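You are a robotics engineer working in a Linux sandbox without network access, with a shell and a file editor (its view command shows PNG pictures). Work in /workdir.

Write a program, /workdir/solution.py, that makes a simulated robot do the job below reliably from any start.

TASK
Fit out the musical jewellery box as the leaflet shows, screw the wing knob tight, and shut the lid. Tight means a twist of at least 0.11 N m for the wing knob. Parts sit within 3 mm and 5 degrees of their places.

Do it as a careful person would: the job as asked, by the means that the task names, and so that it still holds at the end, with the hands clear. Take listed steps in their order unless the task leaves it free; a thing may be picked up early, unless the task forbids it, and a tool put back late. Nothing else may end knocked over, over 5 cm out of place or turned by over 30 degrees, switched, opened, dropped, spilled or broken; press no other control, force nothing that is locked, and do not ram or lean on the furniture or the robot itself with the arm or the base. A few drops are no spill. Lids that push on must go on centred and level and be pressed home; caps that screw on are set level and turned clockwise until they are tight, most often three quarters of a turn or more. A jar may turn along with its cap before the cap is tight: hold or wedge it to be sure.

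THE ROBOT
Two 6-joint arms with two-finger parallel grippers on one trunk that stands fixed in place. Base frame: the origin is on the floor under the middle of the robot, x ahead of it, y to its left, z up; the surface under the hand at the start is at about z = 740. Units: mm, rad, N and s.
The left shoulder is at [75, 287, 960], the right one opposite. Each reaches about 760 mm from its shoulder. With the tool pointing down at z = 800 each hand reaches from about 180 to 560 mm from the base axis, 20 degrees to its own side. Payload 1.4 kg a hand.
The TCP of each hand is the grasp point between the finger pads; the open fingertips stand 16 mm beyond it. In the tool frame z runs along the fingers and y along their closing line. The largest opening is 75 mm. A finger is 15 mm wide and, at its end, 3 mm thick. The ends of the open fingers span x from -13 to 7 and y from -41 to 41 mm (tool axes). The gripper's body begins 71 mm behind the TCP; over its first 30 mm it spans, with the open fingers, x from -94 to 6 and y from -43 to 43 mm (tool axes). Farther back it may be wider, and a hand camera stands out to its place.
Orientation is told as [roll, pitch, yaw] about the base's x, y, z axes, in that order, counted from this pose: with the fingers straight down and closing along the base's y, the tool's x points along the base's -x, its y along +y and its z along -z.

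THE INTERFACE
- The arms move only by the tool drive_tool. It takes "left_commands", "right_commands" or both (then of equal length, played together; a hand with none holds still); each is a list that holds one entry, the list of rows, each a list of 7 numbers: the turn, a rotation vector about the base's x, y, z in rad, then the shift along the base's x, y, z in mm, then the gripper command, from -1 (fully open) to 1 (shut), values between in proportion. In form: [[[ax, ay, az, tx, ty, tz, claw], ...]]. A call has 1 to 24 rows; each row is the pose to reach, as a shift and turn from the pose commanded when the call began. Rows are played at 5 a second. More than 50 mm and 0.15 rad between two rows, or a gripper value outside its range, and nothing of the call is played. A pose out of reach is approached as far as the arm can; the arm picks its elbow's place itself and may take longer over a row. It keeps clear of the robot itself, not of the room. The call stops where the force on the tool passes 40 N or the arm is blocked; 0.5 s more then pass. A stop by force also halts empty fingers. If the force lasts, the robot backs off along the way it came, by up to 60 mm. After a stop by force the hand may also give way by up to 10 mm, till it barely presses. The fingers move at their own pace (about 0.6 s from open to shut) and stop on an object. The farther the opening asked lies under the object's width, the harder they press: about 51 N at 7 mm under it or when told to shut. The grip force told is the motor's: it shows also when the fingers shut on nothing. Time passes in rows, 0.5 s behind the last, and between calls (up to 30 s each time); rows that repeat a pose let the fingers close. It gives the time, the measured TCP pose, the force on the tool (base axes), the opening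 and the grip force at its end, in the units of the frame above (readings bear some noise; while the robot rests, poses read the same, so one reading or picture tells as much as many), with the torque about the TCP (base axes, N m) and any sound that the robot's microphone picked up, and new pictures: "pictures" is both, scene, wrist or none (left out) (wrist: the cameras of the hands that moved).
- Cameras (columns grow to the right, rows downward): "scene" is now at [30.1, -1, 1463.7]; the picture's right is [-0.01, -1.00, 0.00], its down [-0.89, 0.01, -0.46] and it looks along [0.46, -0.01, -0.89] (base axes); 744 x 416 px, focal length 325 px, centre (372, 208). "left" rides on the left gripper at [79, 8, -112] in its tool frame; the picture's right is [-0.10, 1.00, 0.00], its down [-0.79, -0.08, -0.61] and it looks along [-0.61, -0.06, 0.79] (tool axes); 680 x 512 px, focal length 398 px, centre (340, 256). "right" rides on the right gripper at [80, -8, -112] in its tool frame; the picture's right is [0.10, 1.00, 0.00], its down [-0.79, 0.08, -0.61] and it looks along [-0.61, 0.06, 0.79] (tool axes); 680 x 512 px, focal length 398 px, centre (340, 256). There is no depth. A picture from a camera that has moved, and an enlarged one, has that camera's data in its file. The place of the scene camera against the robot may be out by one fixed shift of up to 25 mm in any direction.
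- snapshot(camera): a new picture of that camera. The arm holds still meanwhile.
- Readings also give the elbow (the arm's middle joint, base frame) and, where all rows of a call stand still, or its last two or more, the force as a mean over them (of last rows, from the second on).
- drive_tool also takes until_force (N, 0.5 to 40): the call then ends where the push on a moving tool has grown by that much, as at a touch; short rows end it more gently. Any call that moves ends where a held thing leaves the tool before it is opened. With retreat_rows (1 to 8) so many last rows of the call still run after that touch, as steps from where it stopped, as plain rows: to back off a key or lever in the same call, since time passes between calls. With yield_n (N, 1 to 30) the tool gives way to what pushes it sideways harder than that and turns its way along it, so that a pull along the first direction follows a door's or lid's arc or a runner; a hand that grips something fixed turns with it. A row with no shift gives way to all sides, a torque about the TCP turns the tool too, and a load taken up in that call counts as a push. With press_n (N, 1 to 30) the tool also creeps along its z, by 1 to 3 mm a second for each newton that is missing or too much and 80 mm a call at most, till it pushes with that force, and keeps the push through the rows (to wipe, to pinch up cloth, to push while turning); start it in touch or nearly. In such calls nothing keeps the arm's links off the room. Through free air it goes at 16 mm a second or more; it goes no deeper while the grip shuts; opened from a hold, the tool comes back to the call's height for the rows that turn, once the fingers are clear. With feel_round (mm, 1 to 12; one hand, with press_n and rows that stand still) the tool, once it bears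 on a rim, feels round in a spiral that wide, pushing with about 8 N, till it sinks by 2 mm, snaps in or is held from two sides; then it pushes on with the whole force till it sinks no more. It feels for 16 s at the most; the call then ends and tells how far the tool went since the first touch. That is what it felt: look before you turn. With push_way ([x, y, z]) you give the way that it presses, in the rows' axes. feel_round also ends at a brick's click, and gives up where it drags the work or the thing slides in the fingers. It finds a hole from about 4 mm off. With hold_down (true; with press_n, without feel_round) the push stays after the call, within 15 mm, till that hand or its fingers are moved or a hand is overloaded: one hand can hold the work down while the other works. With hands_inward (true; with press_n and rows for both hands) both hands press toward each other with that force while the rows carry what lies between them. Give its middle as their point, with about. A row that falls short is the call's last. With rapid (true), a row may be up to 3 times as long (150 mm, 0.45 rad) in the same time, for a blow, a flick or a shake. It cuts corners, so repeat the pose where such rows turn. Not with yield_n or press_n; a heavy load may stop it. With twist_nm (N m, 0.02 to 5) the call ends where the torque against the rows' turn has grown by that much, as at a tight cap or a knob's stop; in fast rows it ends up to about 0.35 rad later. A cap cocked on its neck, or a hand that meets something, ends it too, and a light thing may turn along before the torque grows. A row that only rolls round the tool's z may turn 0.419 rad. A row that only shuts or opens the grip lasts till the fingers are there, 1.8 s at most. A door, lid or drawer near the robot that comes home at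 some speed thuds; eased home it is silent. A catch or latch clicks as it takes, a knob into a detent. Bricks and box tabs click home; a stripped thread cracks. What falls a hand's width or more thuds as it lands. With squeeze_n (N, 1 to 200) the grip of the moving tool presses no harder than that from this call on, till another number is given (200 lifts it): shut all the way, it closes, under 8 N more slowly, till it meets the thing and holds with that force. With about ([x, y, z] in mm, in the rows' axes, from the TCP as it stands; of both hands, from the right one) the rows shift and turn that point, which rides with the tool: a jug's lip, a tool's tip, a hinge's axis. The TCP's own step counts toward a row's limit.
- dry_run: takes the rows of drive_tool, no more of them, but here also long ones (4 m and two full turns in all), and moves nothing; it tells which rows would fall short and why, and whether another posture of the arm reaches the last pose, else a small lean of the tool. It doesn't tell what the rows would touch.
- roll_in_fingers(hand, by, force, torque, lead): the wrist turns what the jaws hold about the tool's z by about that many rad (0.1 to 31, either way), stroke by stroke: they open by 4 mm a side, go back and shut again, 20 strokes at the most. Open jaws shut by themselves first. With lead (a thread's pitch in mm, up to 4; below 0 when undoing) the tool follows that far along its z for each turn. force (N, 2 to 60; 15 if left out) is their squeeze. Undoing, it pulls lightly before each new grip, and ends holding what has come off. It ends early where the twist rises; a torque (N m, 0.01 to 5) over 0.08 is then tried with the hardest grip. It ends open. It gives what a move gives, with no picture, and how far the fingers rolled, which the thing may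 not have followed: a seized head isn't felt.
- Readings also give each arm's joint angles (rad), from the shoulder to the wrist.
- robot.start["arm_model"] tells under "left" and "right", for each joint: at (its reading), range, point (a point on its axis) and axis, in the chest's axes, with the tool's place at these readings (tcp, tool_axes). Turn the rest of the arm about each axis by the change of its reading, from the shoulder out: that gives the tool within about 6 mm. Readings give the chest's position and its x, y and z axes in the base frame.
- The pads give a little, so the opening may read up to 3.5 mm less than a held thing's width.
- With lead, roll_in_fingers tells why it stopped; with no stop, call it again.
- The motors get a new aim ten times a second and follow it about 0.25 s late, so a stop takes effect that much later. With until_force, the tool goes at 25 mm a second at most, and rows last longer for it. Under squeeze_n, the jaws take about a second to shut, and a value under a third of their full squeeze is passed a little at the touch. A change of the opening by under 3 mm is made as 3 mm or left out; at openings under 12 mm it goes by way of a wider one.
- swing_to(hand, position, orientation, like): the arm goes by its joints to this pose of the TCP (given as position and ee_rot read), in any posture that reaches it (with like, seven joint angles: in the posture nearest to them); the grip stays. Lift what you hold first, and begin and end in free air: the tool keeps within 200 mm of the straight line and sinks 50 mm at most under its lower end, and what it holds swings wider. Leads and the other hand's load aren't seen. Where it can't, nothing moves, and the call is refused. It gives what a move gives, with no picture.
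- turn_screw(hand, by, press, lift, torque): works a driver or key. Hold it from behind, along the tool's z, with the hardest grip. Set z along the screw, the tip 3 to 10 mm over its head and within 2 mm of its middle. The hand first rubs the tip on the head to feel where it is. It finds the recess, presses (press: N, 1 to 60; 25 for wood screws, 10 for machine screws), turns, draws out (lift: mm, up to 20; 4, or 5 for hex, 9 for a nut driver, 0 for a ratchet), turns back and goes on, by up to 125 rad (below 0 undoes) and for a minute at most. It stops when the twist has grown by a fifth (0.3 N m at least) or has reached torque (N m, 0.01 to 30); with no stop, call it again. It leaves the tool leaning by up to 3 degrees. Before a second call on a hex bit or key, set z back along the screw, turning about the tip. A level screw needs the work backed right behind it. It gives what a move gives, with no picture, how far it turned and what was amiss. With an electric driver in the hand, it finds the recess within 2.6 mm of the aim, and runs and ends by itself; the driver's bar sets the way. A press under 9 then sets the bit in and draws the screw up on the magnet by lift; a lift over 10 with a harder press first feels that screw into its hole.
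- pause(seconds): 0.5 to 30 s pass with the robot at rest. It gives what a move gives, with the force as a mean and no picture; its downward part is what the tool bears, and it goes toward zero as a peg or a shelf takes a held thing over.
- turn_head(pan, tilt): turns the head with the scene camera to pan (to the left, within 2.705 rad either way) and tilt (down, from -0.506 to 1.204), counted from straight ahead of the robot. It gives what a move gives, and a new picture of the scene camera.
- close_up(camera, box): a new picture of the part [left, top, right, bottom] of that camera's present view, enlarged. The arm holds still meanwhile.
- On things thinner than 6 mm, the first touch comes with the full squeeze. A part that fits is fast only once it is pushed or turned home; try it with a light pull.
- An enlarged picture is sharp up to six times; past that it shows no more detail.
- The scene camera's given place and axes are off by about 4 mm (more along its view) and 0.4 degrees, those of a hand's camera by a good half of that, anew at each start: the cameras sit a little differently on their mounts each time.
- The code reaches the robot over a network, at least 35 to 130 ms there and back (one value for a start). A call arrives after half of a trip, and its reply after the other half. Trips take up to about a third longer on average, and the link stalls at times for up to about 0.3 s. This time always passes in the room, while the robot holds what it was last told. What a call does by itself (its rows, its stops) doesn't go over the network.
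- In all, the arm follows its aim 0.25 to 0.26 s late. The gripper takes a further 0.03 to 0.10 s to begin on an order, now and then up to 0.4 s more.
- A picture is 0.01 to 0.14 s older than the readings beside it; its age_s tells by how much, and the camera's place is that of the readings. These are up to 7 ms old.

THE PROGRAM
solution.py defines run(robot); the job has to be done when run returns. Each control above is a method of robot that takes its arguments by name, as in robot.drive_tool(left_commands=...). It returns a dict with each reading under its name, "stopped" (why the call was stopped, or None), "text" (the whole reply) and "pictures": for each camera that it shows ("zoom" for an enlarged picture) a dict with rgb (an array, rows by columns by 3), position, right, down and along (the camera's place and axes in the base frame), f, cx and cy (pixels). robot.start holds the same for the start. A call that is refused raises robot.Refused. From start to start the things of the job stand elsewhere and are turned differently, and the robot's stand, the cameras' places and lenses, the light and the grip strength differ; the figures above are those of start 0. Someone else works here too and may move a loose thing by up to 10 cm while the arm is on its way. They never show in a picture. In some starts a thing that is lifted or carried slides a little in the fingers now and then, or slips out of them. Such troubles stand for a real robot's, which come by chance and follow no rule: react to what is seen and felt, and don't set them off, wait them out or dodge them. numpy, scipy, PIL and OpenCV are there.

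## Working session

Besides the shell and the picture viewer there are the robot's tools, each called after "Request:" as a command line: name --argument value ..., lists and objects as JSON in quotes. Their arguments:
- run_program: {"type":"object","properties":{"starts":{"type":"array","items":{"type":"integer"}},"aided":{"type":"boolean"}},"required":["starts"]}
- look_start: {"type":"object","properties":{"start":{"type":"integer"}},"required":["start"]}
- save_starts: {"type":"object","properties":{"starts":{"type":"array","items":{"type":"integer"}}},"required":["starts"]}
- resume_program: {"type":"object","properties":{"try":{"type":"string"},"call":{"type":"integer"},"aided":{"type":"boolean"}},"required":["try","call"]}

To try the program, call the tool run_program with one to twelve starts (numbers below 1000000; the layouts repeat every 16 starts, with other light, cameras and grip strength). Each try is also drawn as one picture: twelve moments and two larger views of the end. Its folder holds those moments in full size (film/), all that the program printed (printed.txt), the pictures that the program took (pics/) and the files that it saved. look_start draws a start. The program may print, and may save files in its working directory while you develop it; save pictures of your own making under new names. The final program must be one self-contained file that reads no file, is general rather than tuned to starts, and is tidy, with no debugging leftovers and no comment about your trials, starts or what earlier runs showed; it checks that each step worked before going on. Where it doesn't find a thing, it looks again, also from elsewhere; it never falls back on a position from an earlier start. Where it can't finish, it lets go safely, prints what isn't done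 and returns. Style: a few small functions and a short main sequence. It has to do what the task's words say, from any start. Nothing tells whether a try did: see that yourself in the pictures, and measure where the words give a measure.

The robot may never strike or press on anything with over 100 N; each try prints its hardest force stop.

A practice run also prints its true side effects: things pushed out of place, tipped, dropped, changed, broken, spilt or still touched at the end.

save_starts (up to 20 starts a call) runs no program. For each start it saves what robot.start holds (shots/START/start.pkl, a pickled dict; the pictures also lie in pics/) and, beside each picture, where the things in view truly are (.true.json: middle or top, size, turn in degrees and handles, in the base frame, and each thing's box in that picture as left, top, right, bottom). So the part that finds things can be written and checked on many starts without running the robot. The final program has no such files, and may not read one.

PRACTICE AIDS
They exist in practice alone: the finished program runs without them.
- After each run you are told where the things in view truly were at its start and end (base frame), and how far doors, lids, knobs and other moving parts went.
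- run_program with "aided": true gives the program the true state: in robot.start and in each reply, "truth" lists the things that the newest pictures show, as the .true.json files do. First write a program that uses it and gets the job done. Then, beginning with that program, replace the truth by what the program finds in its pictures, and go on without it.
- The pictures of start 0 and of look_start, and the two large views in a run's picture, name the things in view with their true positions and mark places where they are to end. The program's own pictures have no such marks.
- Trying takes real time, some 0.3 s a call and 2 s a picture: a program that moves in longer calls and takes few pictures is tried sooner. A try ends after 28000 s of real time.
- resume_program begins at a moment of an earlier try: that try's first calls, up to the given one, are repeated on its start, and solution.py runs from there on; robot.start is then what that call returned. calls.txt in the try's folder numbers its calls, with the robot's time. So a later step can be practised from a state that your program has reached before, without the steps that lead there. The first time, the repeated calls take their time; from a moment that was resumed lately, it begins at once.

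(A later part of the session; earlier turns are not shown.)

```bash
cd /workdir && cat src/e_arm.py src/e_kit.py src/f_hand.py
```

```text
# ---------------------------------------------------------------- the arms

SIDE = {'left': -1, 'right': 1}
LOW = np.array([-2.58, -1.53, 0.42, -1.535, 0.035, -2.059])
HIGH = np.array([3.01, 2.05, 3.05, 1.535, 3.106, 2.059])
STRETCHED = np.cos(LOW[2] - np.arctan2(60, 245))  # the cosine of the elbow's least bend
SLACK = np.array([0.0065, 0.018, 0.019, 0.015, 0.013, 0.014])  # rad by which friction holds a joint back
JOLT = np.array([0.003, 0.038, 0.022, 0.022, 0.016, 0.016])  # rad that a short jerk needs to stir a joint
YIELD = np.array([0.12, 0.6, 0.55, 0.55, 0.35, 0.45])  # the share of the rest of the jerk that the joint then moves
STIFFNESS = np.array([80e3, 80e3, 80e3, 10e3, 10e3, 10e3])  # N mm to the rad
WRIST_TO_TCP = move(44, 0, 166.25)


def links(side, q):
    """The frames of the elbow, the forearm's end, the wrist and the tool."""
    s = SIDE[side]
    elbow = move(60, -300 * s, 960) @ turn('z', s * q[0]) @ move(20) @ turn('y', q[1]) @ move(z=264) @ turn('y', q[2])
    forearm = elbow @ move(-60, 0, 245)
    wrist = forearm @ turn('y', q[3]) @ move(z=74) @ turn('x', s * (q[4] - np.pi / 2)) @ turn('z', s * q[5])
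    return elbow, forearm, wrist, wrist @ WRIST_TO_TCP


def forward(side, q):
    return links(side, q)[-1]


def wrist_angles(side, swing, T):
    """The pitch of the whole arm and the last two joint angles that give the tool the orientation of T."""
    s, B = SIDE[side], turn('z', -swing) @ T
    return (np.arctan2(B[0, 2], B[2, 2]) % (2 * np.pi), np.pi / 2 - s * np.arcsin(np.clip(B[1, 2], -1, 1)),
            s * np.arctan2(B[1, 0], B[1, 1]))


def joints(side, T):
    """The joint angles for a tool pose; out of reach, the elbow comes out below its range."""
    s, forearm = SIDE[side], np.hypot(60, 245)
    wrist = (T @ inv(WRIST_TO_TCP))[:3, 3] - (60, -300 * s, 960)
    swing = np.arctan2(wrist[1], wrist[0])
    pitch, lean, roll = wrist_angles(side, swing, T)
    out, up = np.hypot(*wrist[:2]) - 20 - 74 * np.sin(pitch), wrist[2] - 74 * np.cos(pitch)
    c = (out ** 2 + up ** 2 - 264 ** 2 - forearm ** 2) / (2 * 264 * forearm)
    bend = np.arccos(np.clip(c, -1, STRETCHED))
    shoulder = np.arctan2(out, up) - np.arctan2(forearm * np.sin(bend), 264 + forearm * np.cos(bend))
    elbow = bend + np.arctan2(60, 245)
    return np.array([s * swing, shoulder, elbow - 3 * max(c - STRETCHED, 0), pitch - shoulder - elbow, lean, roll])


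def leeway(q):
    """How far the joints are from their limits; a stretched arm and a wrist that is bent square count as at theirs."""
    return float(min((q - LOW).min(), (HIGH - q).min(), (q[2] - 0.55) / 2, (1.45 - abs(q[4] - np.pi / 2)) / 2))


def levers(side, q, point=move()):
    """For each joint, the shift and turn that it gives a point of the tool."""
    return np.array([between(forward(side, q) @ point, forward(side, q + d) @ point) for d in 1e-5 * np.eye(6)]) / 1e-5


def strain(side, q, force):
    """By how much the joints have to be aimed past q for the tool to push with this force."""
    return levers(side, q)[:, :3] @ force / STIFFNESS


# ---------------------------------------------------------------- the job

def pinch(x, y, z, across, width, approach=move()):
    """Fingertips that come down to a point of a thing and close across its x or y on that width."""
    return move(x, y, z) @ approach @ turn('z', np.pi / 2 * (across == 'x')) @ DOWN, width


@dataclass(frozen=True, eq=False)
class Kind:
    """How a sort of thing looks and how it is handled."""
    name: str
    shape: Shape
    colour: str = ''
    patch: float = 0  # the width of its patch of that colour
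    share: float = 0  # of its silhouette that has the colour, at least
    merit: float = 0.47  # of a fit that is believed, at least
    pinches: tuple = ()
    squeeze: float = 50
    entry: float = 28  # the height over its seat at which it first meets the box
    drop: float = 0  # the greatest height over its seat at which it may be let go
    twist: float = 0  # the turn that makes it fast on its seat
    twofold: bool = False  # whether it looks the same after half a turn
    rests: tuple = (move(),)  # the ways in which it lies at the start
    stands: bool = True  # whether it can be set down upright on the table


@dataclass(eq=False)
class Thing:
    kind: Kind
    pose: np.ndarray = None  # None while it isn't known
    holder: 'Thing' = None  # the rack or the box that it is in
    slot: np.ndarray = None  # its pose on the holder
    fallen: bool = False


SOFT = 5  # the squeeze for things that give
JEWEL_BOX = Kind('box', OPEN_BOX, 'walnut', 200, 0.3, 0.42)
LEAFLET_KIND = Kind('leaflet', LEAFLET)
DIVIDER_RACK = Kind('rack', RACK, 'wood', 110, 0.35)
PARTS_REST = Kind('rest', REST, 'wood', 60, 0.2, twofold=True)
LONG = Kind('long divider', LONG_DIVIDER, 'wood', 40, 0.4, 0.55, (pinch(0, 0, 12, 'y', 5.1),), twofold=True, stands=False)
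SHORT = Kind('short divider', SHORT_DIVIDER, 'wood', 40, 0.4, 0.55, tuple(pinch(27 * s, 0, 12, 'y', 5.1) for s in BOTH),
             twofold=True, stands=False)
WORKS = Kind('movement', MOVEMENT, 'brass', 35, 0.12, 0.47, (pinch(0, 8, 14, 'x', 26),), entry=11)
PLATE = Kind('cover', COVER, 'brass', 50, 0.4, 0.55, (pinch(0, 0, 1, 'x', 62),), 25, 12, 6, rests=(move(z=14), move()))
WING_KNOB = Kind('wing knob', KNOB, 'steel', 25, 0.1, 0.43,
                 (pinch(0, 0, 15.5, 'y', 4), pinch(0, -5, 3, 'x', 12, turn('x', -108 * DEG))), 30, 2, twist=80 * DEG,
                 twofold=True, rests=(move(z=9.9) @ turn('x', 108 * DEG), move()))
RING_ROLL = Kind('ring roll', ROLL, 'burgundy', 30, 0.4, 0.56, (pinch(0, 0, 19, 'y', 53), pinch(0, 0, 12, 'x', 20.7)),
                 SOFT, drop=17, twofold=True)
CUSHION = Kind('pillow', PILLOW, 'cream', 50, 0.25, 0.6, (pinch(0, 0, 19, 'y', 49), pinch(0, 0, 19, 'x', 62)),
               SOFT, drop=16, twofold=True)
EARRING_PAD = Kind('earring pad', PAD, 'black', 55, 0.5, 0.5, (pinch(0, 0, 19, 'y', 51.8), pinch(0, 0, 19, 'x', 62)),
                   SOFT, drop=16, twofold=True)

FLOOR = 6.2
SEATS = [(LONG, move(z=FLOOR)), *((SHORT, flat(35 * s, 0, np.pi / 2, FLOOR)) for s in BOTH), (WORKS, move(0, 29.5, FLOOR)),
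         (PLATE, move(0, 29.5, 29.2)), (WING_KNOB, move(0, 37.5, 40)),
         *((RING_ROLL, move(x, -29.7, FLOOR)) for x in (-91, -48.6, -69.8)), (EARRING_PAD, move(69.8, -29.7, FLOOR)),
         *((CUSHION, move(69.8 * s, 29.7, FLOOR)) for s in (-1, 1))]


def laden(thing, things):
    """The shape of a thing together with the dividers that are in it."""
    riders = [(t.kind.shape, t.slot) for t in things if t.holder is thing and t.kind in (LONG, SHORT)]
    return joined((thing.kind.shape, move()), *riders) if riders else thing.kind.shape


def kit():
    """The things on the table, the box first."""
    rack = Thing(DIVIDER_RACK)
    return [Thing(JEWEL_BOX), Thing(LEAFLET_KIND), rack,
            *(Thing(kind, holder=rack, slot=move(0, y, 8.05)) for kind, y in ((LONG, 45), (SHORT, 0), (SHORT, -45))),
            *map(Thing, (PARTS_REST, PLATE, WORKS, CUSHION, CUSHION, EARRING_PAD, *[RING_ROLL] * 3, WING_KNOB))]


class Trouble(Exception):
    """A step went wrong, and things may no longer be where they were."""


class Link:
    """The robot, with its latest readings."""

    def __init__(self, robot):
        self.robot, self.state = robot, robot.start

    def call(self, name, **arguments):
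        try:
            reply = getattr(self.robot, name)(**arguments)
        except self.robot.Refused as refusal:
            raise Trouble(f'{name} was refused: {refusal}')
        if 'left_position' in reply:
            self.state = reply
        return reply


class Hand:
    """One arm with its camera.

    The joints stick and give, so they are aimed past their goals. The tool lies off its readings; what
    the camera shows of that is kept as an offset of the wrist's joints and a shift."""

    def __init__(self, link, side):
        self.link, self.side = link, side
        self.aim, self.in_step, self.claw, self.learnt = self.read, True, -1.0, False
        self.offset, self.shift, self.jolt = np.zeros(6), np.zeros(3), np.array([JOLT, JOLT])
        self.mount = inv(self.read) @ View(link.state['pictures'][side]).pose
        self.load = self.held = self.form = None  # the thing in the fingers, its pose in the tool frame and its shape
        self.width = 0.0

    def reading(self, name):
        return self.link.state[f'{self.side}_{name}']

    @property
    def read(self):
        T = move(*self.reading('position'))
        T[:3, :3] = Rotation.from_euler('xyz', self.reading('ee_rot')).as_matrix()
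        return T @ DOWN

    @property
    def q(self):
        return joints(self.side, self.read)

    @property
    def gap(self):
        return self.reading('finger_gap')

    @property
    def pose(self):
        return self.place(self.q)

    def place(self, q):
        return move(*self.shift) @ forward(self.side, q + self.offset)

    def solve(self, T):
        return joints(self.side, move(*-self.shift) @ T) - self.offset

    def correct(self, T):
        """Takes note that the tool truly is at T."""
        q = self.q
        self.offset[3:] = np.array(wrist_angles(self.side, SIDE[self.side] * q[0], T)) - q[3:] - (q[1] + q[2], 0, 0)
        self.shift += T[:3, 3] - self.pose[:3, 3]

    def resync(self):
        """After a move that was cut short, agrees with the robot again on the commanded pose; needs free air."""
        if not self.in_step:
            self.aim = self.read
            self.link.call('swing_to', hand=self.side, position=self.reading('position'), orientation=self.reading('ee_rot'))
            self.in_step = True

    def drive(self, poses, **options):
        """One call that takes the tool through these commanded poses."""
        rows = [[*np.roll(between(self.aim, T), 3).tolist(), self.claw] for T in poses]
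        reply = self.link.call('drive_tool', **{f'{self.side}_commands': [rows]}, **options)
        fault = reply['stopped'] or next((reply[key] for key in reply if 'out of reach' in key), None)
        self.aim, self.in_step = (self.read, False) if fault else (poses[-1], self.in_step)
        if fault and (self.load or 'left the tool' not in str(fault)):
            raise Trouble(f'a move was cut short: {fault}')

    def play(self, aims):
        """Takes the arm through these aims for its joints."""
        poses = [forward(self.side, np.clip(q, LOW + 0.005, HIGH - 0.005)) for q in aims]
        while poses:
            rows = [self.aim]
            while poses and len(rows) < 25:
                d = between(rows[-1], poses[0])
                n = int(max(norm(d[:3]) / 48, norm(d[3:]) / 0.145)) + 1
                rows.append(nudge(rows[-1], d / n) if n > 1 else poses.pop(0))
            self.drive(rows[1:])

    def follow(self, path, press=0.0):
        """Follows a path of joint angles, aiming ahead by what friction holds back, and to press down with so many N."""
        path = np.array(path)
        if (path < LOW - 0.04).any() or (path > HIGH + 0.04).any():
            raise Trouble(f'the {self.side} hand does not reach there')
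        ahead = path[np.minimum(np.arange(len(path)) + 2, len(path) - 1)] - np.vstack([self.q, path[:-1]])
        aims = path + 0.85 * SLACK * np.clip(ahead / 0.002, -1, 1) + [strain(self.side, q, (0, 0, -press)) for q in path]
        self.play([*aims, aims[-1]])

    def glide(self, T, step=10.0, press=0.0):
        """Goes to T along a straight line, at most step mm a row."""
        start = self.pose
        d = between(start, T)
        n = int(max(norm(d[:3]) / step, norm(d[3:]) / (0.005 * step))) + 1
        self.follow([self.solve(nudge(start, d * (k + 1) / n)) for k in range(n)], press)

    def tap(self, error, point):
        """Moves a point of the tool by a few mm with one jerk, too short for a sticking joint to slip far."""
        q, weights = self.q, np.array([1, 1, 0.7, 45, 45, 80])
        effects = levers(self.side, q, point) * weights
        wanted = np.linalg.solve(effects @ effects.T + np.diag([10, 10, 90, 10, 10, 10]) ** 2, effects @ (error * weights))
        wanted *= min(1, 0.014 / (abs(wanted).max() + 1e-9))
        way = np.sign(wanted) * (abs(wanted) * np.linalg.norm(effects, axis=1) > 0.25)
        side = (way < 0).astype(int), np.arange(6)
        self.play([q + way * (self.jolt[side] + abs(wanted) / YIELD), q])
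        self.jolt[side] += 0.55 * way * (q + wanted - self.q) / np.maximum(YIELD, 0.3)
        self.jolt = np.clip(self.jolt, JOLT - 0.016, JOLT + 0.018)

    def settle(self, T, within, point=move(z=TIP)):
        """Taps the tool toward T till that point of it is about so many mm from its place."""
        for _ in range(10):
            error = between(self.pose @ point, T @ point)
            if norm(error * (1, 1, 0.4, 15, 15, 60)) < within:
                break
            self.tap(error, point)

    def sink(self, T, point):
        """Taps the tool down toward T till it is there or caught; gives the height that is left."""
        heights, jolt = [], self.jolt.copy()
        while True:
            error = between(self.pose @ point, T @ point)
            heights.append(-error[2])
            if heights[-1] < 1.3 or len(heights) > 3 and heights[-4] - heights[-1] < 1:
                self.jolt = jolt
                return heights[-1]
            error[2] = -np.clip(heights[-1], 2, 3.5)
            self.tap(error, point)

    def grip(self, gap, squeeze=200):
        """Sets the fingers and waits till they have come to rest."""
        self.claw = float(np.clip(1 - gap / 37.5, -1, 1))
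        for _ in range(7):
            before = self.gap
            self.drive([self.aim], squeeze_n=squeeze)
            if abs(self.gap - gap) < 1.5 or abs(self.gap - before) < 0.4 and self.reading('finger_force') > 0.3 * min(squeeze, 20):
                break

    def slacken(self):
        """Takes the strain off the joints."""
        self.play([self.q])

    def look(self):
        """A view from the camera, posed in the tool frame, with the fingers masked."""
        view = View(self.link.call('snapshot', camera=self.side)['pictures'][self.side])
        view.pose = self.mount
        view.mask = ~ndimage.maximum_filter(view.silhouette(Shape(fingers(self.gap + 3.5) + [RAIL], 50), np.eye(4)), 9)
        return view

    def seize(self, thing, hold):
        self.slacken()
        self.grip(0, thing.kind.squeeze)
        note('seize', self.gap, hold.width)
        shape, soft = thing.kind.shape, thing.kind.squeeze == SOFT
        if not hold.width * (0.6 if soft else 0.92) - 2.5 < self.gap < hold.width + 4:
            raise Trouble(f'the fingers missed the {thing.kind.name}')
        squash = np.eye(3) - soft * (1 - self.gap / hold.width) * np.diag(hold.grasp[:3, 1].round() ** 2)
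        self.load, self.held, self.width = thing, inv(hold.grasp), hold.width
        self.form = Shape([solid @ squash for solid in shape.solids], shape.step, shape.crease)

    def check_load(self, view, variants=((0,) * 6,)):
        """Sees how the load sits in the fingers."""
        T, support = locate(view, self.form, self.held, (2.5, 0.5, 1.5, 0.012, 0.04, 0.02), 6, variants)
        note('held', support, between(self.held, T))
        if support < 0.25:
            raise Trouble(f'the {self.load.kind.name} has slipped')
        self.held = T

    def calibrate(self, views):
        """Finds how the camera sits on its mount from views of the open fingers."""
        shape, spread = Shape(fingers(75, FINGER[:3]), 1.5, 170), (3, 3, 3, 0.01, 0.01, 0.01)
        for view in views:
            view.pose, view.mask = self.mount, np.ones_like(view.mask)
            view.blockers = [(Shape([block(-70, 20, -70, 70, -60, -46)], 50), np.eye(4), 0)]
        guesses = [np.eye(4)] + [T for view in views for T in slide_onto(view, shape, np.eye(4), 6, grain=0.6, keep=2)]
        fits = [refine(views, shape, T, spread, (8, 6, 4, 3, 2, 2), np.eye(4)) for T in guesses]
        self.mount = inv(max(fits, key=lambda fit: fit[1])[0]) @ self.mount
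```

```bash
cd /workdir && cat src/g_find.py src/h_plan.py src/i_bench.py
```

```text
# ---------------------------------------------------------------- finding things on the table

AREA = (130, 870, -700, 500)  # the part of the table that is searched: least and greatest x and y
SCALE = 1.25  # pixels to the mm in a plan


def plan_of(views, rise=0.0):
    """Joins views from one spot into a picture that looks straight down; unseen pixels are masked."""
    x0, x1, y0, y1 = AREA
    eye, size = views[0].eye + (0, 0, rise), (int((y1 - y0) * SCALE), int((x1 - x0) * SCALE))
    picture = dict(rgb=np.zeros((*size[::-1], 3), np.uint8), f=SCALE * (eye[2] - TABLE), position=eye,
                   cx=SCALE * (y1 - eye[1]), cy=SCALE * (x1 - eye[0]),
                   right=(0, -1, 0), down=(-1, 0, 0), along=(0, 0, -1))
    ground = View(picture).on_level(np.mgrid[:size[0], :size[1]].T, TABLE)
    seen = np.zeros(len(ground), bool)
    for view in views:
        uv = view.project(ground - (0, 0, rise)).astype(np.float32)
        new = view.shows(ground - (0, 0, rise), 0) & ~seen
        warped = cv2.remap(view.rgb, uv.reshape(*size[::-1], 2), None, cv2.INTER_CUBIC)
        picture['rgb'].reshape(-1, 3)[new] = warped.reshape(-1, 3)[new]
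        seen |= new
    plan = View(picture)
    plan.mask = seen.reshape(size[::-1])
    return plan


def hues(plan):
    """Masks of the pixels that have each colour of the kit, judged against the grey of the table around them."""
    light = plan.tone.mean(-1)
    slope = np.hypot(*np.gradient(cv2.GaussianBlur(light, (0, 0), 0.7)))
    detail = slope > max(0.02, 4.5 * np.median(slope[plan.mask]))
    plain = plan.mask & ~ndimage.maximum_filter(detail, 9) & (np.ptp(plan.tone, axis=2) < 0.3) & (light > 4.2)
    usual = np.median(plan.tone[plain], axis=0)
    plain &= abs(light - usual.mean()) < 0.35
    weight = cv2.blur(plain.astype(np.float32), (251, 251))[..., None] + 0.05
    d = plan.tone - usual - cv2.blur((plan.tone - usual) * plain[..., None], (251, 251)) / weight
    light, red, yellow = d.mean(-1), d[..., 0] - d[..., 1], d[..., 1] - d[..., 2]
    found = dict(burgundy=(red > 0.45) & (yellow < 0.1), walnut=(red > 0.25) & (light < -0.25) & (yellow < 0.7),
                 cream=(light > 0.1) & (red < 0.13) & (yellow > 0.04) & (yellow < 0.3),
                 black=(light < -0.6) & (abs(red) < 0.2) & (abs(yellow) < 0.3),
                 brass=(yellow > np.clip(2 * red, 0.28, 0.65)) | ((light > 0.35) & (red > 0.06) & (yellow > 0.14)),
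                 wood=(abs(light) < 0.6) & (red > 0.1) & (red < 0.35) & (yellow > 0.18) & (yellow < 0.6),
                 bare=plain, steel=detail & ndimage.minimum_filter((abs(red) < 0.12) & (abs(yellow) < 0.15), 9))
    return {name: mask & plan.mask for name, mask in found.items()}


def seeds(mask, width, share, count):
    """The middles of the patches, about that many mm wide, that hold at least that share of the mask."""
    size = int(width * SCALE / 3)
    dense = cv2.resize(mask.astype(np.float32), None, fx=1 / 3, fy=1 / 3, interpolation=cv2.INTER_AREA)
    dense = cv2.GaussianBlur(dense, (0, 0), size / 3)
    peaks = np.argwhere((dense == ndimage.maximum_filter(dense, size)) & (dense > 0.6 * share))
    return [3 * p[::-1] + 1 for p in sorted(peaks, key=lambda p: -dense[tuple(p)])[:count]]


def sightings(plan, colour, kind, shape, rests, doubt=2.0):
    """The poses in which the plan shows this shape, best first, each with its merit; doubt is that of the height."""
    found = []
    for rest in rests:
        corners = apply(rest, shape.corners)
        middle = (corners.min(0) + corners.max(0)) / 2
        lying = move(*-middle[:2]) @ rest
        centred = Shape([apply(lying, s) for s in shape.solids], max(1.0, shape.radius / 25), shape.crease)
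        grain = max(0.9, centred.radius / 28)
        turns = np.arange(0, 180 if kind.twofold and rest[2, 2] > 0.9 else 360, 2.2 * grain / centred.radius / DEG) * DEG
        reaches = (round(2.5 * grain + 2), round(1.5 * grain + 2), round(grain + 2), 3, 2)
        for pixel in seeds(colour, kind.patch, kind.share, int(3 + 300 / kind.patch)):
            x, y, _ = plan.on_level(pixel, TABLE + middle[2])[0]
            fits = [refine([plan], centred, T, (8, 8, doubt, 0.01, 0.01, 0.1), reaches)[:2]
                    for T in slide_onto(plan, centred, flat(x, y, 0), 0.6 * max(centred.radius, kind.patch), turns,
                                        grain, 5)]
            for T, support in sorted(fits, key=lambda fit: -fit[1])[:1]:
                shown = len(outline(plan, centred, T)[0]) / len(centred.edges(apply(inv(T), plan.eye)))
                inside = plan.silhouette(centred, T) & plan.mask
                if shown > 0.35 and colour[inside].mean() > kind.share:
                    found.append((support * shown ** 0.2, flat(*T[:2, 3], heading(T), T[2, 3]) @ lying))
    return sorted(found, key=lambda item: -item[0])


def leaflet_behind(plan, box):
    """The pose of the leaflet's foot, which stands across the table beyond the box."""
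    foot, x = Shape([LEAFLET.corners * (1, 0.3, 0.3)], step=5), apply(box, OPEN_BOX.corners)[:, 0].max()
    guesses = slide_onto(plan, foot, flat(x + 50, box[1, 3], 0), 150, np.arange(-105, -74, 2.5) * DEG, 4, 20)
    fits = [refine([plan], foot, T, (8, 8, 1, 0.003, 0.003, 0.1))[:2] for T in guesses if T[0, 3] > x - 10]
    return max(fits, key=lambda fit: fit[1], default=[flat(x + 20, box[1, 3], -np.pi / 2)])[0]


def scene_views(link):
    """Enlarged views from the head that tile the table."""
    whole = View(link.call('turn_head', pan=0, tilt=1.0)['pictures']['scene'])
    uv = whole.project(np.array([(x, y, TABLE) for x in (AREA[0] + 40, AREA[1]) for y in AREA[2:]]))
    low, high = np.maximum(uv.min(0), 0), np.minimum(uv.max(0), whole.size)
    counts = np.ceil((high - low) / (whole.size * whole.f / 1200 - 2)).astype(int)
    cell = ((high - low) / counts / whole.size).max() * whole.size + 2
    corners = product(*(np.linspace(a, b, n) for a, b, n in zip(low, high - cell, counts)))
    return [View(link.call('close_up', camera='scene', box=[*corner, *(corner + cell)])['pictures']['zoom'])
            for corner in corners]


def head_view(link, points):
    """An enlarged view from the head that takes in these points."""
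    whole = View(link.call('turn_head', pan=0, tilt=1.0)['pictures']['scene'])
    uv = whole.project(points)
    cell = min(1, ((np.ptp(uv, axis=0) + 40) / whole.size).max()) * whole.size
    corner = np.clip((uv.min(0) + uv.max(0) - cell) / 2, 0, whole.size - cell)
    return View(link.call('close_up', camera='scene', box=[*corner, *(corner + cell)])['pictures']['zoom'])


def scene_plan(views, rise):
    """The plan of the table from the head's views, raised by that much, without the robot's dark stand."""
    plan = plan_of(views, rise)
    dark = (plan.tone[:, int(150 * SCALE):int(850 * SCALE)].mean(-1) < 4.3).mean(1) > 0.8
    dark[:int((AREA[1] - 270) * SCALE)] = False
    if dark.any():
        plan.mask[dark.argmax() - 3:, :int((AREA[3] + 510) * SCALE)] = False
    return plan


def ways_to_lie(shape):
    """The poses of a shape on each face of its convex hull that it can come to rest on."""
    hull, rests = ConvexHull(shape.corners), []
    faces, numbers = np.unique(hull.equations.round(3), axis=0, return_inverse=True)
    a, b, c = shape.corners[hull.simplices].swapaxes(0, 1)
    areas = np.bincount(numbers, np.linalg.norm(np.cross(b - a, c - a), axis=1))
    for face in faces[areas > 0.3 * areas.max()]:
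        rests.append(move(z=-face[3]))
        rests[-1][:3, :3] = Rotation.align_vectors([0, 0, -1], face[:3])[0].as_matrix()
    return rests


def find(plan, things):
    """Gives a pose to each thing without one that the plan shows; holders come before what lies on them."""
    colours, taken = hues(plan), np.zeros(plan.mask.shape, bool)
    for thing in sorted(things, key=lambda thing: thing.pose is None):
        kind = thing.kind
        if thing.pose is None and thing.holder and thing.holder.pose is not None:
            thing.pose = thing.holder.pose @ thing.slot
        if thing.pose is None and kind is LEAFLET_KIND and things[0].pose is not None:
            thing.pose = leaflet_behind(plan, things[0].pose)
        if thing.pose is None and not thing.holder and kind.colour:
            shape = laden(thing, things)
            rests = [*kind.rests, *(ways_to_lie(shape) if thing.fallen else [])]
            for merit, T in sightings(plan, colours[kind.colour] & ~taken, kind, shape, rests)[:1]:
                thing.pose = T if merit > kind.merit else None
        if thing.pose is not None and kind is not PARTS_REST:
            taken |= ndimage.maximum_filter(plan.silhouette(kind.shape, thing.pose), 5 if kind.colour == 'wood' else 11)
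    return colours['bare'] | taken


def known_ground(plan, known, things):
    """Points of the table, among the things on it, with nothing unknown around them."""
    room = ndimage.distance_transform_edt(ndimage.binary_closing(known, iterations=8)) / SCALE
    points = np.array(list(product(range(260, 520, 20), range(-460, 420, 20))), float)
    hull = ConvexHull(np.vstack([apply(thing.pose, thing.kind.shape.corners)[:, :2] for thing in things])).equations
    col, row = plan.project(np.c_[points, np.full(len(points), TABLE)]).astype(int).T
    return points[(room[row, col] > 45) & ((points @ hull[:, :2].T + hull[:, 2]).max(1) < -15)]


# ---------------------------------------------------------------- planning

LIFT = 70.0  # how high things are raised to be carried


def tilt(T):
    """The angle between the tool and straight down."""
    return np.arccos(np.clip(-T[2, 2], -1, 1))


def bearing(hand, T):
    """The direction in which T lies from the hand's shoulder."""
    return np.arctan2(T[1, 3] + 300 * SIDE[hand.side], T[0, 3] - 60)


def clearance(T, gap, obstacles):
    """About how near the gripper at T comes to the obstacles, up to 12 mm; none if it meets the table."""
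    hand = gripper(round(gap))
    least = 12 if apply(T, hand.corners)[:, 2].min() > TABLE + 0.5 else 0
    for shape, pose in obstacles:
        M = inv(pose) @ T
        if np.hypot(*apply(M, hand.corners)[:, :2].T).min() < shape.radius + 70:
            least = min(least, shape.distance(apply(M, hand.points)), hand.distance(apply(inv(M), shape.points)))
    return least


def effort(hand, T, heights=(0, LIFT)):
    """How awkward it is for the hand to work at these heights over T; infinite where it can't."""
    room = min(leeway(hand.solve(raised(T, height))) for height in heights)
    return (0.1 / room) ** 2 + (tilt(T) / 0.6) ** 2 if room > 0.05 else np.inf


def apart(hand, T, other, M):
    """Whether the two arms keep clear of each other with their tools at these poses."""
    chains = [np.array([frame[:3, 3] for frame in links(h.side, h.solve(pose))]) for h, pose in ((hand, T), (other, M))]
    a, b = (np.linspace(chain[:-1], chain[1:], 6).reshape(-1, 3) for chain in chains)
    return np.linalg.norm(a[:, None] - b, axis=2).min() > 125 and clearance(T, 30, [(gripper(75), M)]) > 11


def route(hand, T, obstacles):
    """A path of joint angles to T that keeps up and, by bowing in, clear of the obstacles."""
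    corners = gripper(round(hand.gap)).corners
    if hand.load:
        corners = np.vstack([corners, apply(hand.held, hand.load.kind.shape.corners)])
    start, goal = hand.q, hand.solve(T)
    floor = min(TABLE + LIFT + 10, *(apply(M, corners)[:, 2].min() for M in (hand.pose, T)))
    n = int(max(np.abs(goal - start) / (0.075, 0.07, 0.07, 0.1, 0.1, 0.11))) + 3
    shares = [0.6 * t + 0.4 * t * t * (3 - 2 * t) for t in np.arange(1, n + 1) / n]
    for inward, upward in ((0, 0), (0, 40), (50, 0), (-50, 40), (110, 20), (-100, 90), (170, 60)):
        path = []
        for share in shares:
            q, bow = start + (goal - start) * share, np.sin(np.pi * share)
            M = hand.place(q)
            M = move(*apply(turn('z', SIDE[hand.side] * q[0]), (-inward * bow, 0, upward * bow))) @ M
            path.append(np.clip(hand.solve(raised(M, max(0, floor - apply(M, corners)[:, 2].min()))), LOW, HIGH))
        if all(clearance(hand.place(q), hand.gap, obstacles) > min(10, 40 * (1 - share), 40 * share) - 1
               for q, share in zip(path, shares)):
            return path
    raise Trouble(f'there is no free way for the {hand.side} hand')


class Bench:
    """The robot at the table, with what it knows of the things there."""

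    def __init__(self, robot):
        self.link, self.things = Link(robot), kit()
        self.hands = [Hand(self.link, side) for side in SIDE]
        self.box, self.ground = self.things[0], np.zeros((0, 2))
        self.rise = None  # how much higher the head is than it is told to be

    def other(self, hand):
        return self.hands[hand is self.hands[0]]

    def holding(self, thing):
        return next((hand for hand in self.hands if hand.load is thing), None)

    def standing(self, *without):
        """The things that stand somewhere known, but for these."""
        return [thing for thing in self.things if thing.pose is not None and thing not in without and not self.holding(thing)]

    def obstacles(self, hand, *without):
        return [(STAND, move(*hand.shift))] + [(thing.kind.shape, thing.pose) for thing in self.standing(*without)]

    def spots(self, thing, count):
        """Some points of the table, well apart, where there is room for the thing."""
        others, chosen = self.standing(thing), []
        taken = np.vstack([apply(t.pose, t.kind.shape.points[::3])[:, :2] for t in others])
        free = [p for p in self.ground if np.linalg.norm(taken - p, axis=1).min() > thing.kind.shape.radius + 14
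                and not any((abs(apply(inv(self.box.pose), (*p, TABLE))[:2] - (0, y)) < (112, 67)).all() for y in (0, 135))]
        for p in sorted(free, key=lambda p: norm((p[0] - 340, (abs(p[1]) - 170) / 2))):
            if len(chosen) < count and all(norm(p - q) > 90 for q in chosen):
                chosen.append(p)
        return chosen

    def place(self, thing, pose):
        """Takes note of where a thing is, and with it what is in it."""
        thing.pose = pose
        for part in self.things:
            if part.holder is thing:
                part.pose = None if pose is None else pose @ part.slot

    def go(self, hand, T):
        other = self.other(hand)
        hand.resync()
        hand.follow(route(hand, T, self.obstacles(hand) + [(gripper(round(other.gap)), other.pose)]))

    def park(self, *hands):
        for hand in hands:
            s = SIDE[hand.side]
            T = flat(180, -520 * s, -0.9 * s, 980) @ turn('y', -0.45) @ DOWN
            if norm(between(hand.pose, T)[:3]) > 50:
                self.go(hand, T)

    def reach(self, hand, T):
        """Brings the hand over T, with the other one out of its way."""
        self.park(self.other(hand))
        self.go(hand, raised(T, LIFT))

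    def survey(self):
        """Finds the things anew from the head, and then the hands' errors."""
        self.park(*self.hands)
        views = scene_views(self.link)
        if self.rise is None:
            plan = scene_plan(views, 0)
            boxes = sightings(plan, hues(plan)['walnut'], JEWEL_BOX, OPEN_BOX, JEWEL_BOX.rests, 20)
            if not boxes:
                raise Trouble('the box is not to be seen')
            self.rise = TABLE - boxes[0][1][2, 3]
        for thing in self.things:
            thing.pose = thing.pose if thing.kind is LEAFLET_KIND else None
        plan = scene_plan(views, self.rise)
        known = find(plan, [thing for thing in self.things if not self.holding(thing)])
        note('survey', [t.kind.name for t in self.things if t.pose is None])
        if self.box.pose is None:
            raise Trouble('the box is not to be seen')
        self.ground = known_ground(plan, known, self.standing())
        for hand in self.hands:
            if not hand.load:
                self.learn(hand)

    def learn(self, hand):
        """Finds, over the box, how the camera sits and how far the hand lies off its readings."""
        box = self.box.pose
        self.park(self.other(hand))
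        hand.grip(75)
        self.go(hand, flat(*box[:2, 3], bearing(hand, box), 900) @ move(-70) @ turn('y', -0.2) @ DOWN)
        if not hand.learnt:
            hand.calibrate([View(self.link.robot.start['pictures'][hand.side]), hand.look()])
        view = hand.look()
        view.pose = hand.pose @ hand.mount
        T, support = locate(view, laden(self.box, self.things), box, (20, 20, 20, 0.06, 0.06, 0.06), 40,
                            [(0, 0, z, 0, 0, yaw) for z in (-12, 12) for yaw in (-0.07, 0, 0.07)])
        note('learn', hand.side, support, between(box, T))
        if support < 0.5:
            self.place(self.box, None)
            raise Trouble('the box is not where it was')
        hand.correct(box @ inv(T) @ hand.pose)
        hand.learnt = True

    def search(self, kind):
        """Looks round the table with the hands' cameras till a thing of this kind is found."""
        for (x, yaw), hand in product(((250, 1), (250, -1), (430, 1), (430, -1), (450, 0)), self.hands):
            s = SIDE[hand.side]
            if not hand.load and not self.loose(kind):
                self.reach(hand, flat(x, -(300 - 40 * yaw) * s, 1.3 * yaw * s, TABLE + 100) @ DOWN)
                view = hand.look()
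                view.pose = hand.pose @ hand.mount
                find(plan_of([view]), [thing for thing in self.things if thing.pose is not None or thing.kind is kind])
                note('search', hand.side, [t.pose[:3, 3].round() for t in self.loose(kind)])

    def loose(self, kind):
        """The things of this kind that are known to stand or be held outside the box."""
        return [thing for thing in self.things
                if thing.kind is kind and thing.holder is not self.box and (thing.pose is not None or self.holding(thing))]

    def fetchable(self, kind):
        """The handiest loose thing of this kind; where none is known, looks for one."""
        if self.box.pose is None or not self.loose(kind):
            self.survey()
            self.search(kind)
        if not self.loose(kind):
            raise Trouble(f'no {kind.name} is to be seen')
        return min(self.loose(kind), key=lambda thing: 0 if self.holding(thing) else norm((thing.pose - self.box.pose)[:2, 3]))

    def sight(self, hand, thing, reach):
        """Looks at a thing that stands level; mends its place, the hand's height and tilt, and the pose of the load."""
        view = hand.look()
        near = [t for t in self.standing() if t.kind.colour and norm((t.pose - thing.pose)[:2, 3]) < 130]
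        if hand.load:
            view.blockers = [(t.kind.shape, inv(hand.pose) @ t.pose, -1) for t in near]
            hand.check_load(view)
            view.blockers = [(hand.form, hand.pose @ hand.held, 2)]
        view.pose = hand.pose @ hand.mount
        view.blockers += [(t.kind.shape, t.pose, 1.5) for t in near
                          if t is not thing and not (t.holder is thing and t.kind in (LONG, SHORT))]
        T, support = thing.pose, 0
        for doubt in (reach, reach + 15):
            if support < 0.55:
                spread = np.array([0, 0, 0.5, 0.003, 0.003, 0]) + doubt * np.array([1, 1, 0.15, 0.0005, 0.0005, 0.005])
                T, support = max((T, support), locate(view, laden(thing, self.things), thing.pose, spread, doubt),
                                 key=lambda fit: fit[1])
        note('sight', thing.kind.name, support, between(thing.pose, T))
        if support < 0.35:
            self.place(thing, None)
            raise Trouble(f'the {thing.kind.name} is not where it was')
        self.place(thing, nudge(thing.pose, between(thing.pose, T) * (1, 1, 0, 0, 0, 1)))
        hand.correct(thing.pose @ inv(T) @ hand.pose)
        return view

    def inspect(self, hand, part, reach=4):
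        """The pose in the box in which the hand's camera sees a part, and how well that is borne out."""
        view = self.sight(hand, self.box, 6)
        view.pose = hand.pose @ hand.mount
        view.blockers = [(BOX, self.box.pose, -1)] + [(t.kind.shape, t.pose, 0.5) for t in self.standing(part)
                                                      if t.holder is self.box]
        T, support = locate(view, part.kind.shape, part.pose, (2, 2, 3, 0.03, 0.03, 0.05), reach,
                            [(0, 0, z, 0, 0, 0) for z in (0, 8)])
        note('inspect', part.kind.name, support, between(part.pose, T))
        return inv(self.box.pose) @ T, support
```

```bash
cd /workdir && cat src/j_moves.py src/k_knob.py
```

```text
# ---------------------------------------------------------------- choosing how to move a thing

@dataclass
class Hold:
    """A way for a hand to hold a thing at a place."""
    cost: float
    hand: Hand
    grasp: np.ndarray  # the tool's pose on the thing
    width: float
    place: np.ndarray = None
    gap: float = 0  # how far the fingers can open there
    rise: float = 0  # how far over the place the thing has to be let go
    askew: np.ndarray = None  # the tool's pose on the thing before that turns in between the closing fingers


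def grasps(pinches, most=50):
    """The poses of the tool for these pinches, leaning by up to most degrees, each with the width between the pads."""
    return [(T @ move(z=-6 * abs(np.sin(lean))) @ turn('y', lean) @ turn('z', flip) @ move(z=-TIP), width)
            for (T, width), lean, flip in product(pinches, np.radians(range(-most, most + 1, 10)), (0, np.pi))]


def holds(bench, thing, place, choice, spares, margin, drop=0, skew=(0, 0)):
    """The ways to hold the thing at a place, or up to drop over it, with the fingers opened by one of the spares.

    skew turns the tool about the vertical and raises one finger over the other, by these angles."""
    for hand, (grasp, width) in product(bench.hands, choice):
        T = place @ grasp @ move(z=TIP)
        T = raised(nudge(T, np.r_[0, 0, 0, skew[1] * np.cross(T[:3, 1], (0, 0, 1)) + (0, 0, skew[0])]),
                   (width / 2 + 4) * abs(skew[1])) @ move(z=-TIP)
        cost = effort(hand, T) if tilt(T) < 75 * DEG else np.inf
        itself = [] if hand.load else [(thing.kind.shape, place)]
        if cost < np.inf and clearance(raised(place @ grasp, LIFT), width + 3, [(s, raised(M, LIFT)) for s, M in itself]) > 0.5:
            obstacles = bench.obstacles(hand, thing)
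            for rise, spare in product(np.arange(drop + 1), spares):
                gap = min(width + spare, 75)
                if (clearance(raised(T, rise), gap, obstacles) > margin and clearance(T, gap, itself) > 1
                        and clearance(raised(T, LIFT), gap, obstacles[:2]) > 3):
                    yield Hold(cost + (rise / 10) ** 2 + 4 / spare + 4 * norm(skew), hand, grasp, width, place, gap, rise,
                               inv(place) @ T)
                    break


def meeting(giver, taker):
    """The cost and the pose of a thing in the air that passes from one hold to the other."""
    if clearance(raised(taker.grasp, 2 * TABLE), taker.width + 16,
                 [(gripper(round(giver.width + 10)), raised(giver.grasp, 2 * TABLE))]) < 3.5:
        return np.inf, None
    left, right = (hold.grasp[:3, 2] for hold in sorted((giver, taker), key=lambda hold: hold.hand.side))
    level = np.eye(4)
    level[:3, :3] = Rotation.align_vectors([(0, 0, -1), (0, 1, 0)], [left + right, right - left])[0].as_matrix()
    poses = [flat(340, 0, yaw, TABLE + 160) @ turn('y', pitch) @ turn('x', lean) @ level
             for yaw, pitch, lean in product((0, -0.4, 0.4), (0, -0.4), (0, -0.3, 0.3))]
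    costs = [sum(effort(hold.hand, T @ hold.grasp, (0,)) for hold in (giver, taker)) / 8 for T in poses]
    return min(costs), poses[np.argmin(costs)]


def cheapest(picks, puts):
    """The cost of the best way from one of the picks to one of the puts, and that way: pick, meeting and put."""
    best = np.inf, None
    for pick, put in sorted(product(picks, puts), key=lambda pair: pair[0].cost + pair[1].cost):
        cost = pick.cost + put.cost
        if pick.hand is put.hand and pick.grasp is put.grasp and cost < best[0]:
            best = cost, (pick, None, put)
        elif pick.hand is not put.hand and cost + 8 < best[0] and -0.85 < pick.grasp[:3, 2] @ put.grasp[:3, 2] < 0.3:
            awkward, T = meeting(pick, put)
            best = min(best, (cost + 8 + awkward, (pick, T, put)), key=lambda item: item[0])
    return best


def seatings(bench, thing, seat, choice):
    """The ways to hold a thing at its seat, from which it can be given its twist."""
    kind, puts = thing.kind, []
    for yaw in np.linspace(0, 2 * np.pi, 12 if kind.twist else 1 + kind.twofold, endpoint=False):
        for put in holds(bench, thing, bench.box.pose @ seat @ turn('z', yaw), choice, (7,), 0.5, kind.drop):
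            twisted = [put.hand.solve(put.place @ turn('z', -kind.twist * share) @ put.grasp) for share in (0.5, 1)]
            if min(map(leeway, twisted)) > 0.04:
                puts.append(replace(put, cost=3 * put.cost))
    return sorted(puts, key=lambda put: put.cost)


def stopovers(bench, thing, choice, puts, limit):
    """The ways to set a thing down on the table, from where it gets to one of the puts at a cost under limit."""
    easy = [put for hand in bench.hands for put in islice((put for put in puts if put.hand is hand), 4)]
    for (x, y), yaw in product(bench.spots(thing, 5), np.radians(range(0, 360, 30))):
        onward = cheapest(holds(bench, thing, flat(x, y, yaw), [(put.grasp, put.width) for put in easy], (20,), 3), easy)[0]
        for stop in holds(bench, thing, flat(x, y, yaw), choice if onward < limit else [], (16,), 2):
            yield replace(stop, cost=stop.cost / 2 + onward + 2)


def way_for(bench, thing, seat):
    """The next move that brings the thing to its seat: straight there, or to a handier spot on the table first."""
    kind, hand = thing.kind, bench.holding(thing)
    choice = grasps(kind.pinches)
    if hand:
        picks = [Hold(0, hand, inv(hand.held), hand.width)]
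        choice.append((picks[0].grasp, hand.width))
    else:
        picks = list(holds(bench, thing, thing.pose, choice, (20, 13, 8), 3))
    if not picks:
        choice = grasps(kind.pinches, 70)
        picks = [pick for skew in product((0, -0.25, 0.25, -0.5, 0.5), (0, -0.25, 0.25))
                 for pick in holds(bench, thing, thing.pose, choice, (24, 14), 2, skew=skew)]
    puts = seatings(bench, thing, seat, choice)
    if not puts:
        raise Trouble(f'no hand reaches the seat of the {kind.name}')
    best = cheapest(picks, puts)
    if picks and kind.stands and best[0] > puts[0].cost + 5 + 2 * bool(hand):
        first = choice if kind.twist or thing.fallen else list({id(p.grasp): (p.grasp, p.width) for p in picks}.values())
        best = min(best, cheapest(picks, list(stopovers(bench, thing, first, puts, best[0] - 3))), key=lambda item: item[0])
    note('way', kind.name, best[0], best[1] and [(h.hand.side, h.place is not None and round(tilt(h.place @ h.grasp) / DEG), h.width, h.gap, int(h.rise)) for h in best[1][::2]])
    if best[1] is None:
        raise Trouble(f'no hand can move the {kind.name}')
    return best[1]


# ---------------------------------------------------------------- moving things

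SEARCH = [radius * np.array([np.cos(2.4 * k), np.sin(2.4 * k)])
          for k, radius in enumerate((0, 0, 0.9, 0.9, 1.1, 1.2, 1.4, 1.6, 1.8, 2, 2.2))]


def take(bench, thing, hold):
    """Picks a thing up."""
    hand = hold.hand
    hand.grip(hold.gap)
    bench.reach(hand, thing.pose @ hold.askew)
    for height, seen, reach in ((50, thing.holder or thing, 25), (10, thing, 5)):
        hand.glide(raised(thing.pose @ hold.askew, height))
        bench.sight(hand, seen, reach)
    T = thing.pose @ hold.askew
    hand.glide(T, 5)
    hand.settle(T, 1.2)
    hand.seize(thing, hold)
    thing.holder = None
    hand.glide(raised(hand.pose, 12), 4)
    hand.glide(raised(T, LIFT))
    hand.check_load(hand.look(), [np.zeros(6), between(hand.held, inv(hold.askew))])


def pass_over(bench, pick, meet, put):
    """Passes the load from one hand to the other."""
    giver, taker, thing = pick.hand, put.hand, pick.hand.load
    bench.park(taker)
    bench.go(giver, meet @ inv(giver.held))
    giver.check_load(giver.look())
    pose = giver.pose @ giver.held
    shape = joined((giver.form, move()), (Shape(fingers(giver.gap + 1, FINGER[:3]), 50), inv(giver.held)), step=1.5)
    taker.grip(min(put.width + 16, 75))
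    bench.go(taker, pose @ put.grasp @ move(z=-70))
    for back, reach in ((45, 15), (18, 4)):
        taker.glide(pose @ put.grasp @ move(z=-back), 6)
        view = taker.look()
        view.pose = taker.pose @ taker.mount
        T, support = locate(view, shape, pose, reach * np.array([0.6, 0.6, 0.6, 0.002, 0.002, 0.002]), reach)
        note('pass', support, between(pose, T))
        pose = T
        if support < 0.3:
            raise Trouble(f'the {thing.kind.name} is not to be seen in the {giver.side} hand')
    taker.glide(pose @ put.grasp, 3)
    taker.settle(pose @ put.grasp, 1)
    taker.seize(thing, put)
    giver.load = None
    giver.grip(min(pick.width + 12, 75))
    giver.glide(giver.pose @ move(z=-50), 6)
    bench.park(giver)
    taker.check_load(taker.look())


def let_go(hand, gap):
    """Opens the fingers and draws them up."""
    hand.slacken()
    hand.load = None
    hand.grip(gap)
    hand.glide(raised(hand.pose, 10), 4)
    hand.glide(raised(hand.pose, 40))


def set_down(bench, hold):
    """Sets the load down on the table."""
    hand, thing = hold.hand, hold.hand.load
    bench.reach(hand, hold.place @ inv(hand.held))
    hand.check_load(hand.look())
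    T = hold.place @ inv(hand.held)
    hand.glide(raised(T, 10))
    hand.glide(raised(T, -3), 3)
    thing.pose = hold.place
    let_go(hand, hold.gap)


def thread_on(hand, seat):
    """Sets the knob on its stud and turns it as far as the arm allows; turns it back unless it has taken."""
    def aim(angle, aside=0.0):
        return hand.solve(raised(seat, -1) @ turn('z', -angle) @ move(y=aside) @ inv(hand.held))

    left = hand.sink(raised(seat @ inv(hand.held), -3), hand.held)
    angles = list(takewhile(lambda angle: leeway(aim(angle)) > 0.03, np.radians(range(0, 151, 6))))
    hand.follow([aim(angle) for angle in angles], 3)
    note('thread', left - 3, hand.reading('contact_force'), between(seat, hand.pose @ hand.held))
    ends = []
    for start, end in pairwise((0, 7, -7, 0)):
        hand.follow([aim(angles[-1], aside) for aside in np.linspace(start, end, 6)[1:]], 1)
        ends.append((hand.pose @ hand.held)[:3, 3])
    note('probe', norm(ends[0] - ends[1]), [(e - seat[:3, 3]).round(1) for e in ends])
    if norm(ends[0] - ends[1]) < 7:
        return True
    hand.follow([aim(angle) for angle in angles[::-1]], -1)
    return False


def lower(hand, T, level):
    """Lowers the tool to T; where its load catches on a rim, eases off and tries a little aside."""
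    for aside in SEARCH:
        M = move(*aside) @ T
        hand.settle(raised(M, level + 1.5), 0.6, hand.held)
        before = between(raised(T, level + 1.5) @ hand.held, hand.pose @ hand.held)
        level = hand.sink(M, hand.held)
        note('peck', before, level, between(T @ hand.held, hand.pose @ hand.held))
        if level < 2.5:
            return
    raise Trouble(f'the {hand.load.kind.name} does not go in')


def bring_in(bench, hold):
    """Lowers the load into the box and lets it go there."""
    hand, thing, kind = hold.hand, hold.hand.load, hold.hand.load.kind
    seat = inv(bench.box.pose) @ hold.place

    def tool(height):
        return raised(bench.box.pose @ seat @ inv(hand.held), height)

    bench.reach(hand, tool(0))
    for height, reach in ((max(kind.entry + 24, 42), 15), (kind.entry + 9, 4)):
        hand.glide(tool(height))
        bench.sight(hand, bench.box, reach)
    hand.glide(tool(kind.entry + 4), 3)
    if kind.twist:
        for aside in SEARCH:
            hand.settle(move(*aside) @ tool(kind.entry + 2.5), 0.5, hand.held)
            if thread_on(hand, move(*aside) @ bench.box.pose @ seat):
                break
            hand.glide(tool(kind.entry + 6), 3)
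            bench.sight(hand, bench.box, 4)
        else:
            raise Trouble(f'the {kind.name} does not take on its stud')
        seat = flat(*seat[:2, 3], heading(inv(bench.box.pose) @ hand.pose @ hand.held), seat[2, 3])
    else:
        lower(hand, tool(hold.rise), kind.entry + 1 - hold.rise)
        bench.sight(hand, bench.box, 3)
        note('release', between(bench.box.pose @ seat, hand.pose @ hand.held))
    thing.holder, thing.slot, thing.pose = bench.box, seat, bench.box.pose @ seat
    let_go(hand, hold.gap)


def fit(bench, kind, seat):
    """Brings a thing of this kind to its seat in the box."""
    thing = bench.fetchable(kind)
    for _ in range(9):
        pick, meet, put = way_for(bench, thing, seat)
        if not pick.hand.load:
            take(bench, thing, pick)
        elif meet is not None:
            pass_over(bench, pick, meet, put)
        elif put.place[2, 3] < TABLE + 2:
            set_down(bench, put)
        else:
            bring_in(bench, put)
            bench.inspect(put.hand, thing)
            tell(bench, thing)
            return
    raise Trouble(f'the {kind.name} does not get to its seat')


# ---------------------------------------------------------------- the wing knob

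TIGHT = 0.2  # N m of twist beyond that of the free-running knob
PIECES = 8  # the twist is read so often in a half turn


def spanner(knob, hand, lean):
    """The pose of fingertips that stand over the knob, leaning outward, and the gap that its wings need."""
    gap = 14.5 + 8 * np.tan(lean)
    T = flat(*knob[:2, 3], bearing(hand, knob), knob[2, 3] + 18 + (gap / 2 + 3) * np.sin(lean))
    return T @ turn('y', -lean) @ DOWN @ move(z=3 - TIP), gap


def stroke_plan(bench, knob):
    """The hand, the lean and the first roll for the easiest half turns of the knob."""
    def cost(hand, lean, first):
        poses = [spanner(knob.pose, hand, lean)[0] @ turn('z', first + roll) for roll in np.linspace(0, np.pi, 7)]
        room = min(leeway(hand.solve(raised(T, height))) for T in poses for height in (-5, 30))
        free = room > 0.04 and all(clearance(T, 50, bench.obstacles(hand, knob)) > 2 for T in poses)
        return (0.1 / room) ** 2 + (lean / 0.25) ** 2 + (norm((hand.pose - knob.pose)[:3, 3]) > 150) if free else np.inf

    plan = min(product(bench.hands, np.radians(range(0, 31, 5)), np.radians((-110, -90, -70))), key=lambda plan: cost(*plan))
    if cost(*plan) == np.inf:
        raise Trouble('no hand can turn the wing knob')
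    return plan


def stroke(hand, T, start, usual):
    """Rolls the tool from start to half a turn past T; true if the twist rises by enough on the way."""
    for k, end in enumerate(np.linspace(0, np.pi, PIECES + 1)):
        if end > start:
            hand.follow([hand.solve(T @ turn('z', roll)) for roll in np.linspace(start, end, 4)[1:]])
            twist, start = abs(hand.reading('torque') @ hand.read[:3, 2]), end
            if twist > np.median(usual[k] or 0.12) + TIGHT:
                note('tight', k, twist, usual[k])
                return True
            usual[k].append(twist)
    note('stroke', [round(float(u[-1]), 2) for u in usual if u])
    return False


def tighten(bench):
    """Screws the knob down by half turns, its wings loose between the fingers, till it is tight."""
    knob = next(thing for thing in bench.things if thing.kind is WING_KNOB)
    hand, lean, first = stroke_plan(bench, knob)
    note('strokes', hand.side, lean / DEG, first / DEG)

    def tool():
        return spanner(knob.pose, hand, lean)[0] @ turn('z', first)

    wings = inv(tool()) @ knob.pose
    roll, usual = np.arctan2(wings[1, 0], wings[0, 0]) % np.pi, [[] for _ in range(PIECES + 1)]
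    hand.grip(50)
    bench.reach(hand, tool() @ turn('z', roll))
    hand.glide(raised(tool() @ turn('z', roll), 35))
    bench.sight(hand, bench.box, 15)
    hand.glide(raised(tool() @ turn('z', roll), 18))
    bench.inspect(hand, knob)
    for _ in range(22):
        hand.glide(tool() @ turn('z', roll), 4)
        hand.grip(spanner(knob.pose, hand, lean)[1])
        tight = stroke(hand, tool(), roll, usual)
        hand.slacken()
        hand.grip(50)
        if tight:
            break
        knob.slot = move(z=-0.4 * (knob.slot[2, 3] > 34)) @ knob.slot
        knob.pose, roll = bench.box.pose @ knob.slot, 0
        hand.follow([hand.solve(tool() @ turn('z', back)) for back in np.linspace(np.pi, 0, 23)[1:]])
    knob.pose = flat(*knob.pose[:2, 3], heading(hand.pose), knob.pose[2, 3])
    knob.slot = inv(bench.box.pose) @ knob.pose
    hand.glide(raised(hand.pose, 30))
    if not tight:
        raise Trouble('the wing knob does not get tight')
    bench.inspect(hand, knob)
    tell(bench, knob)
```

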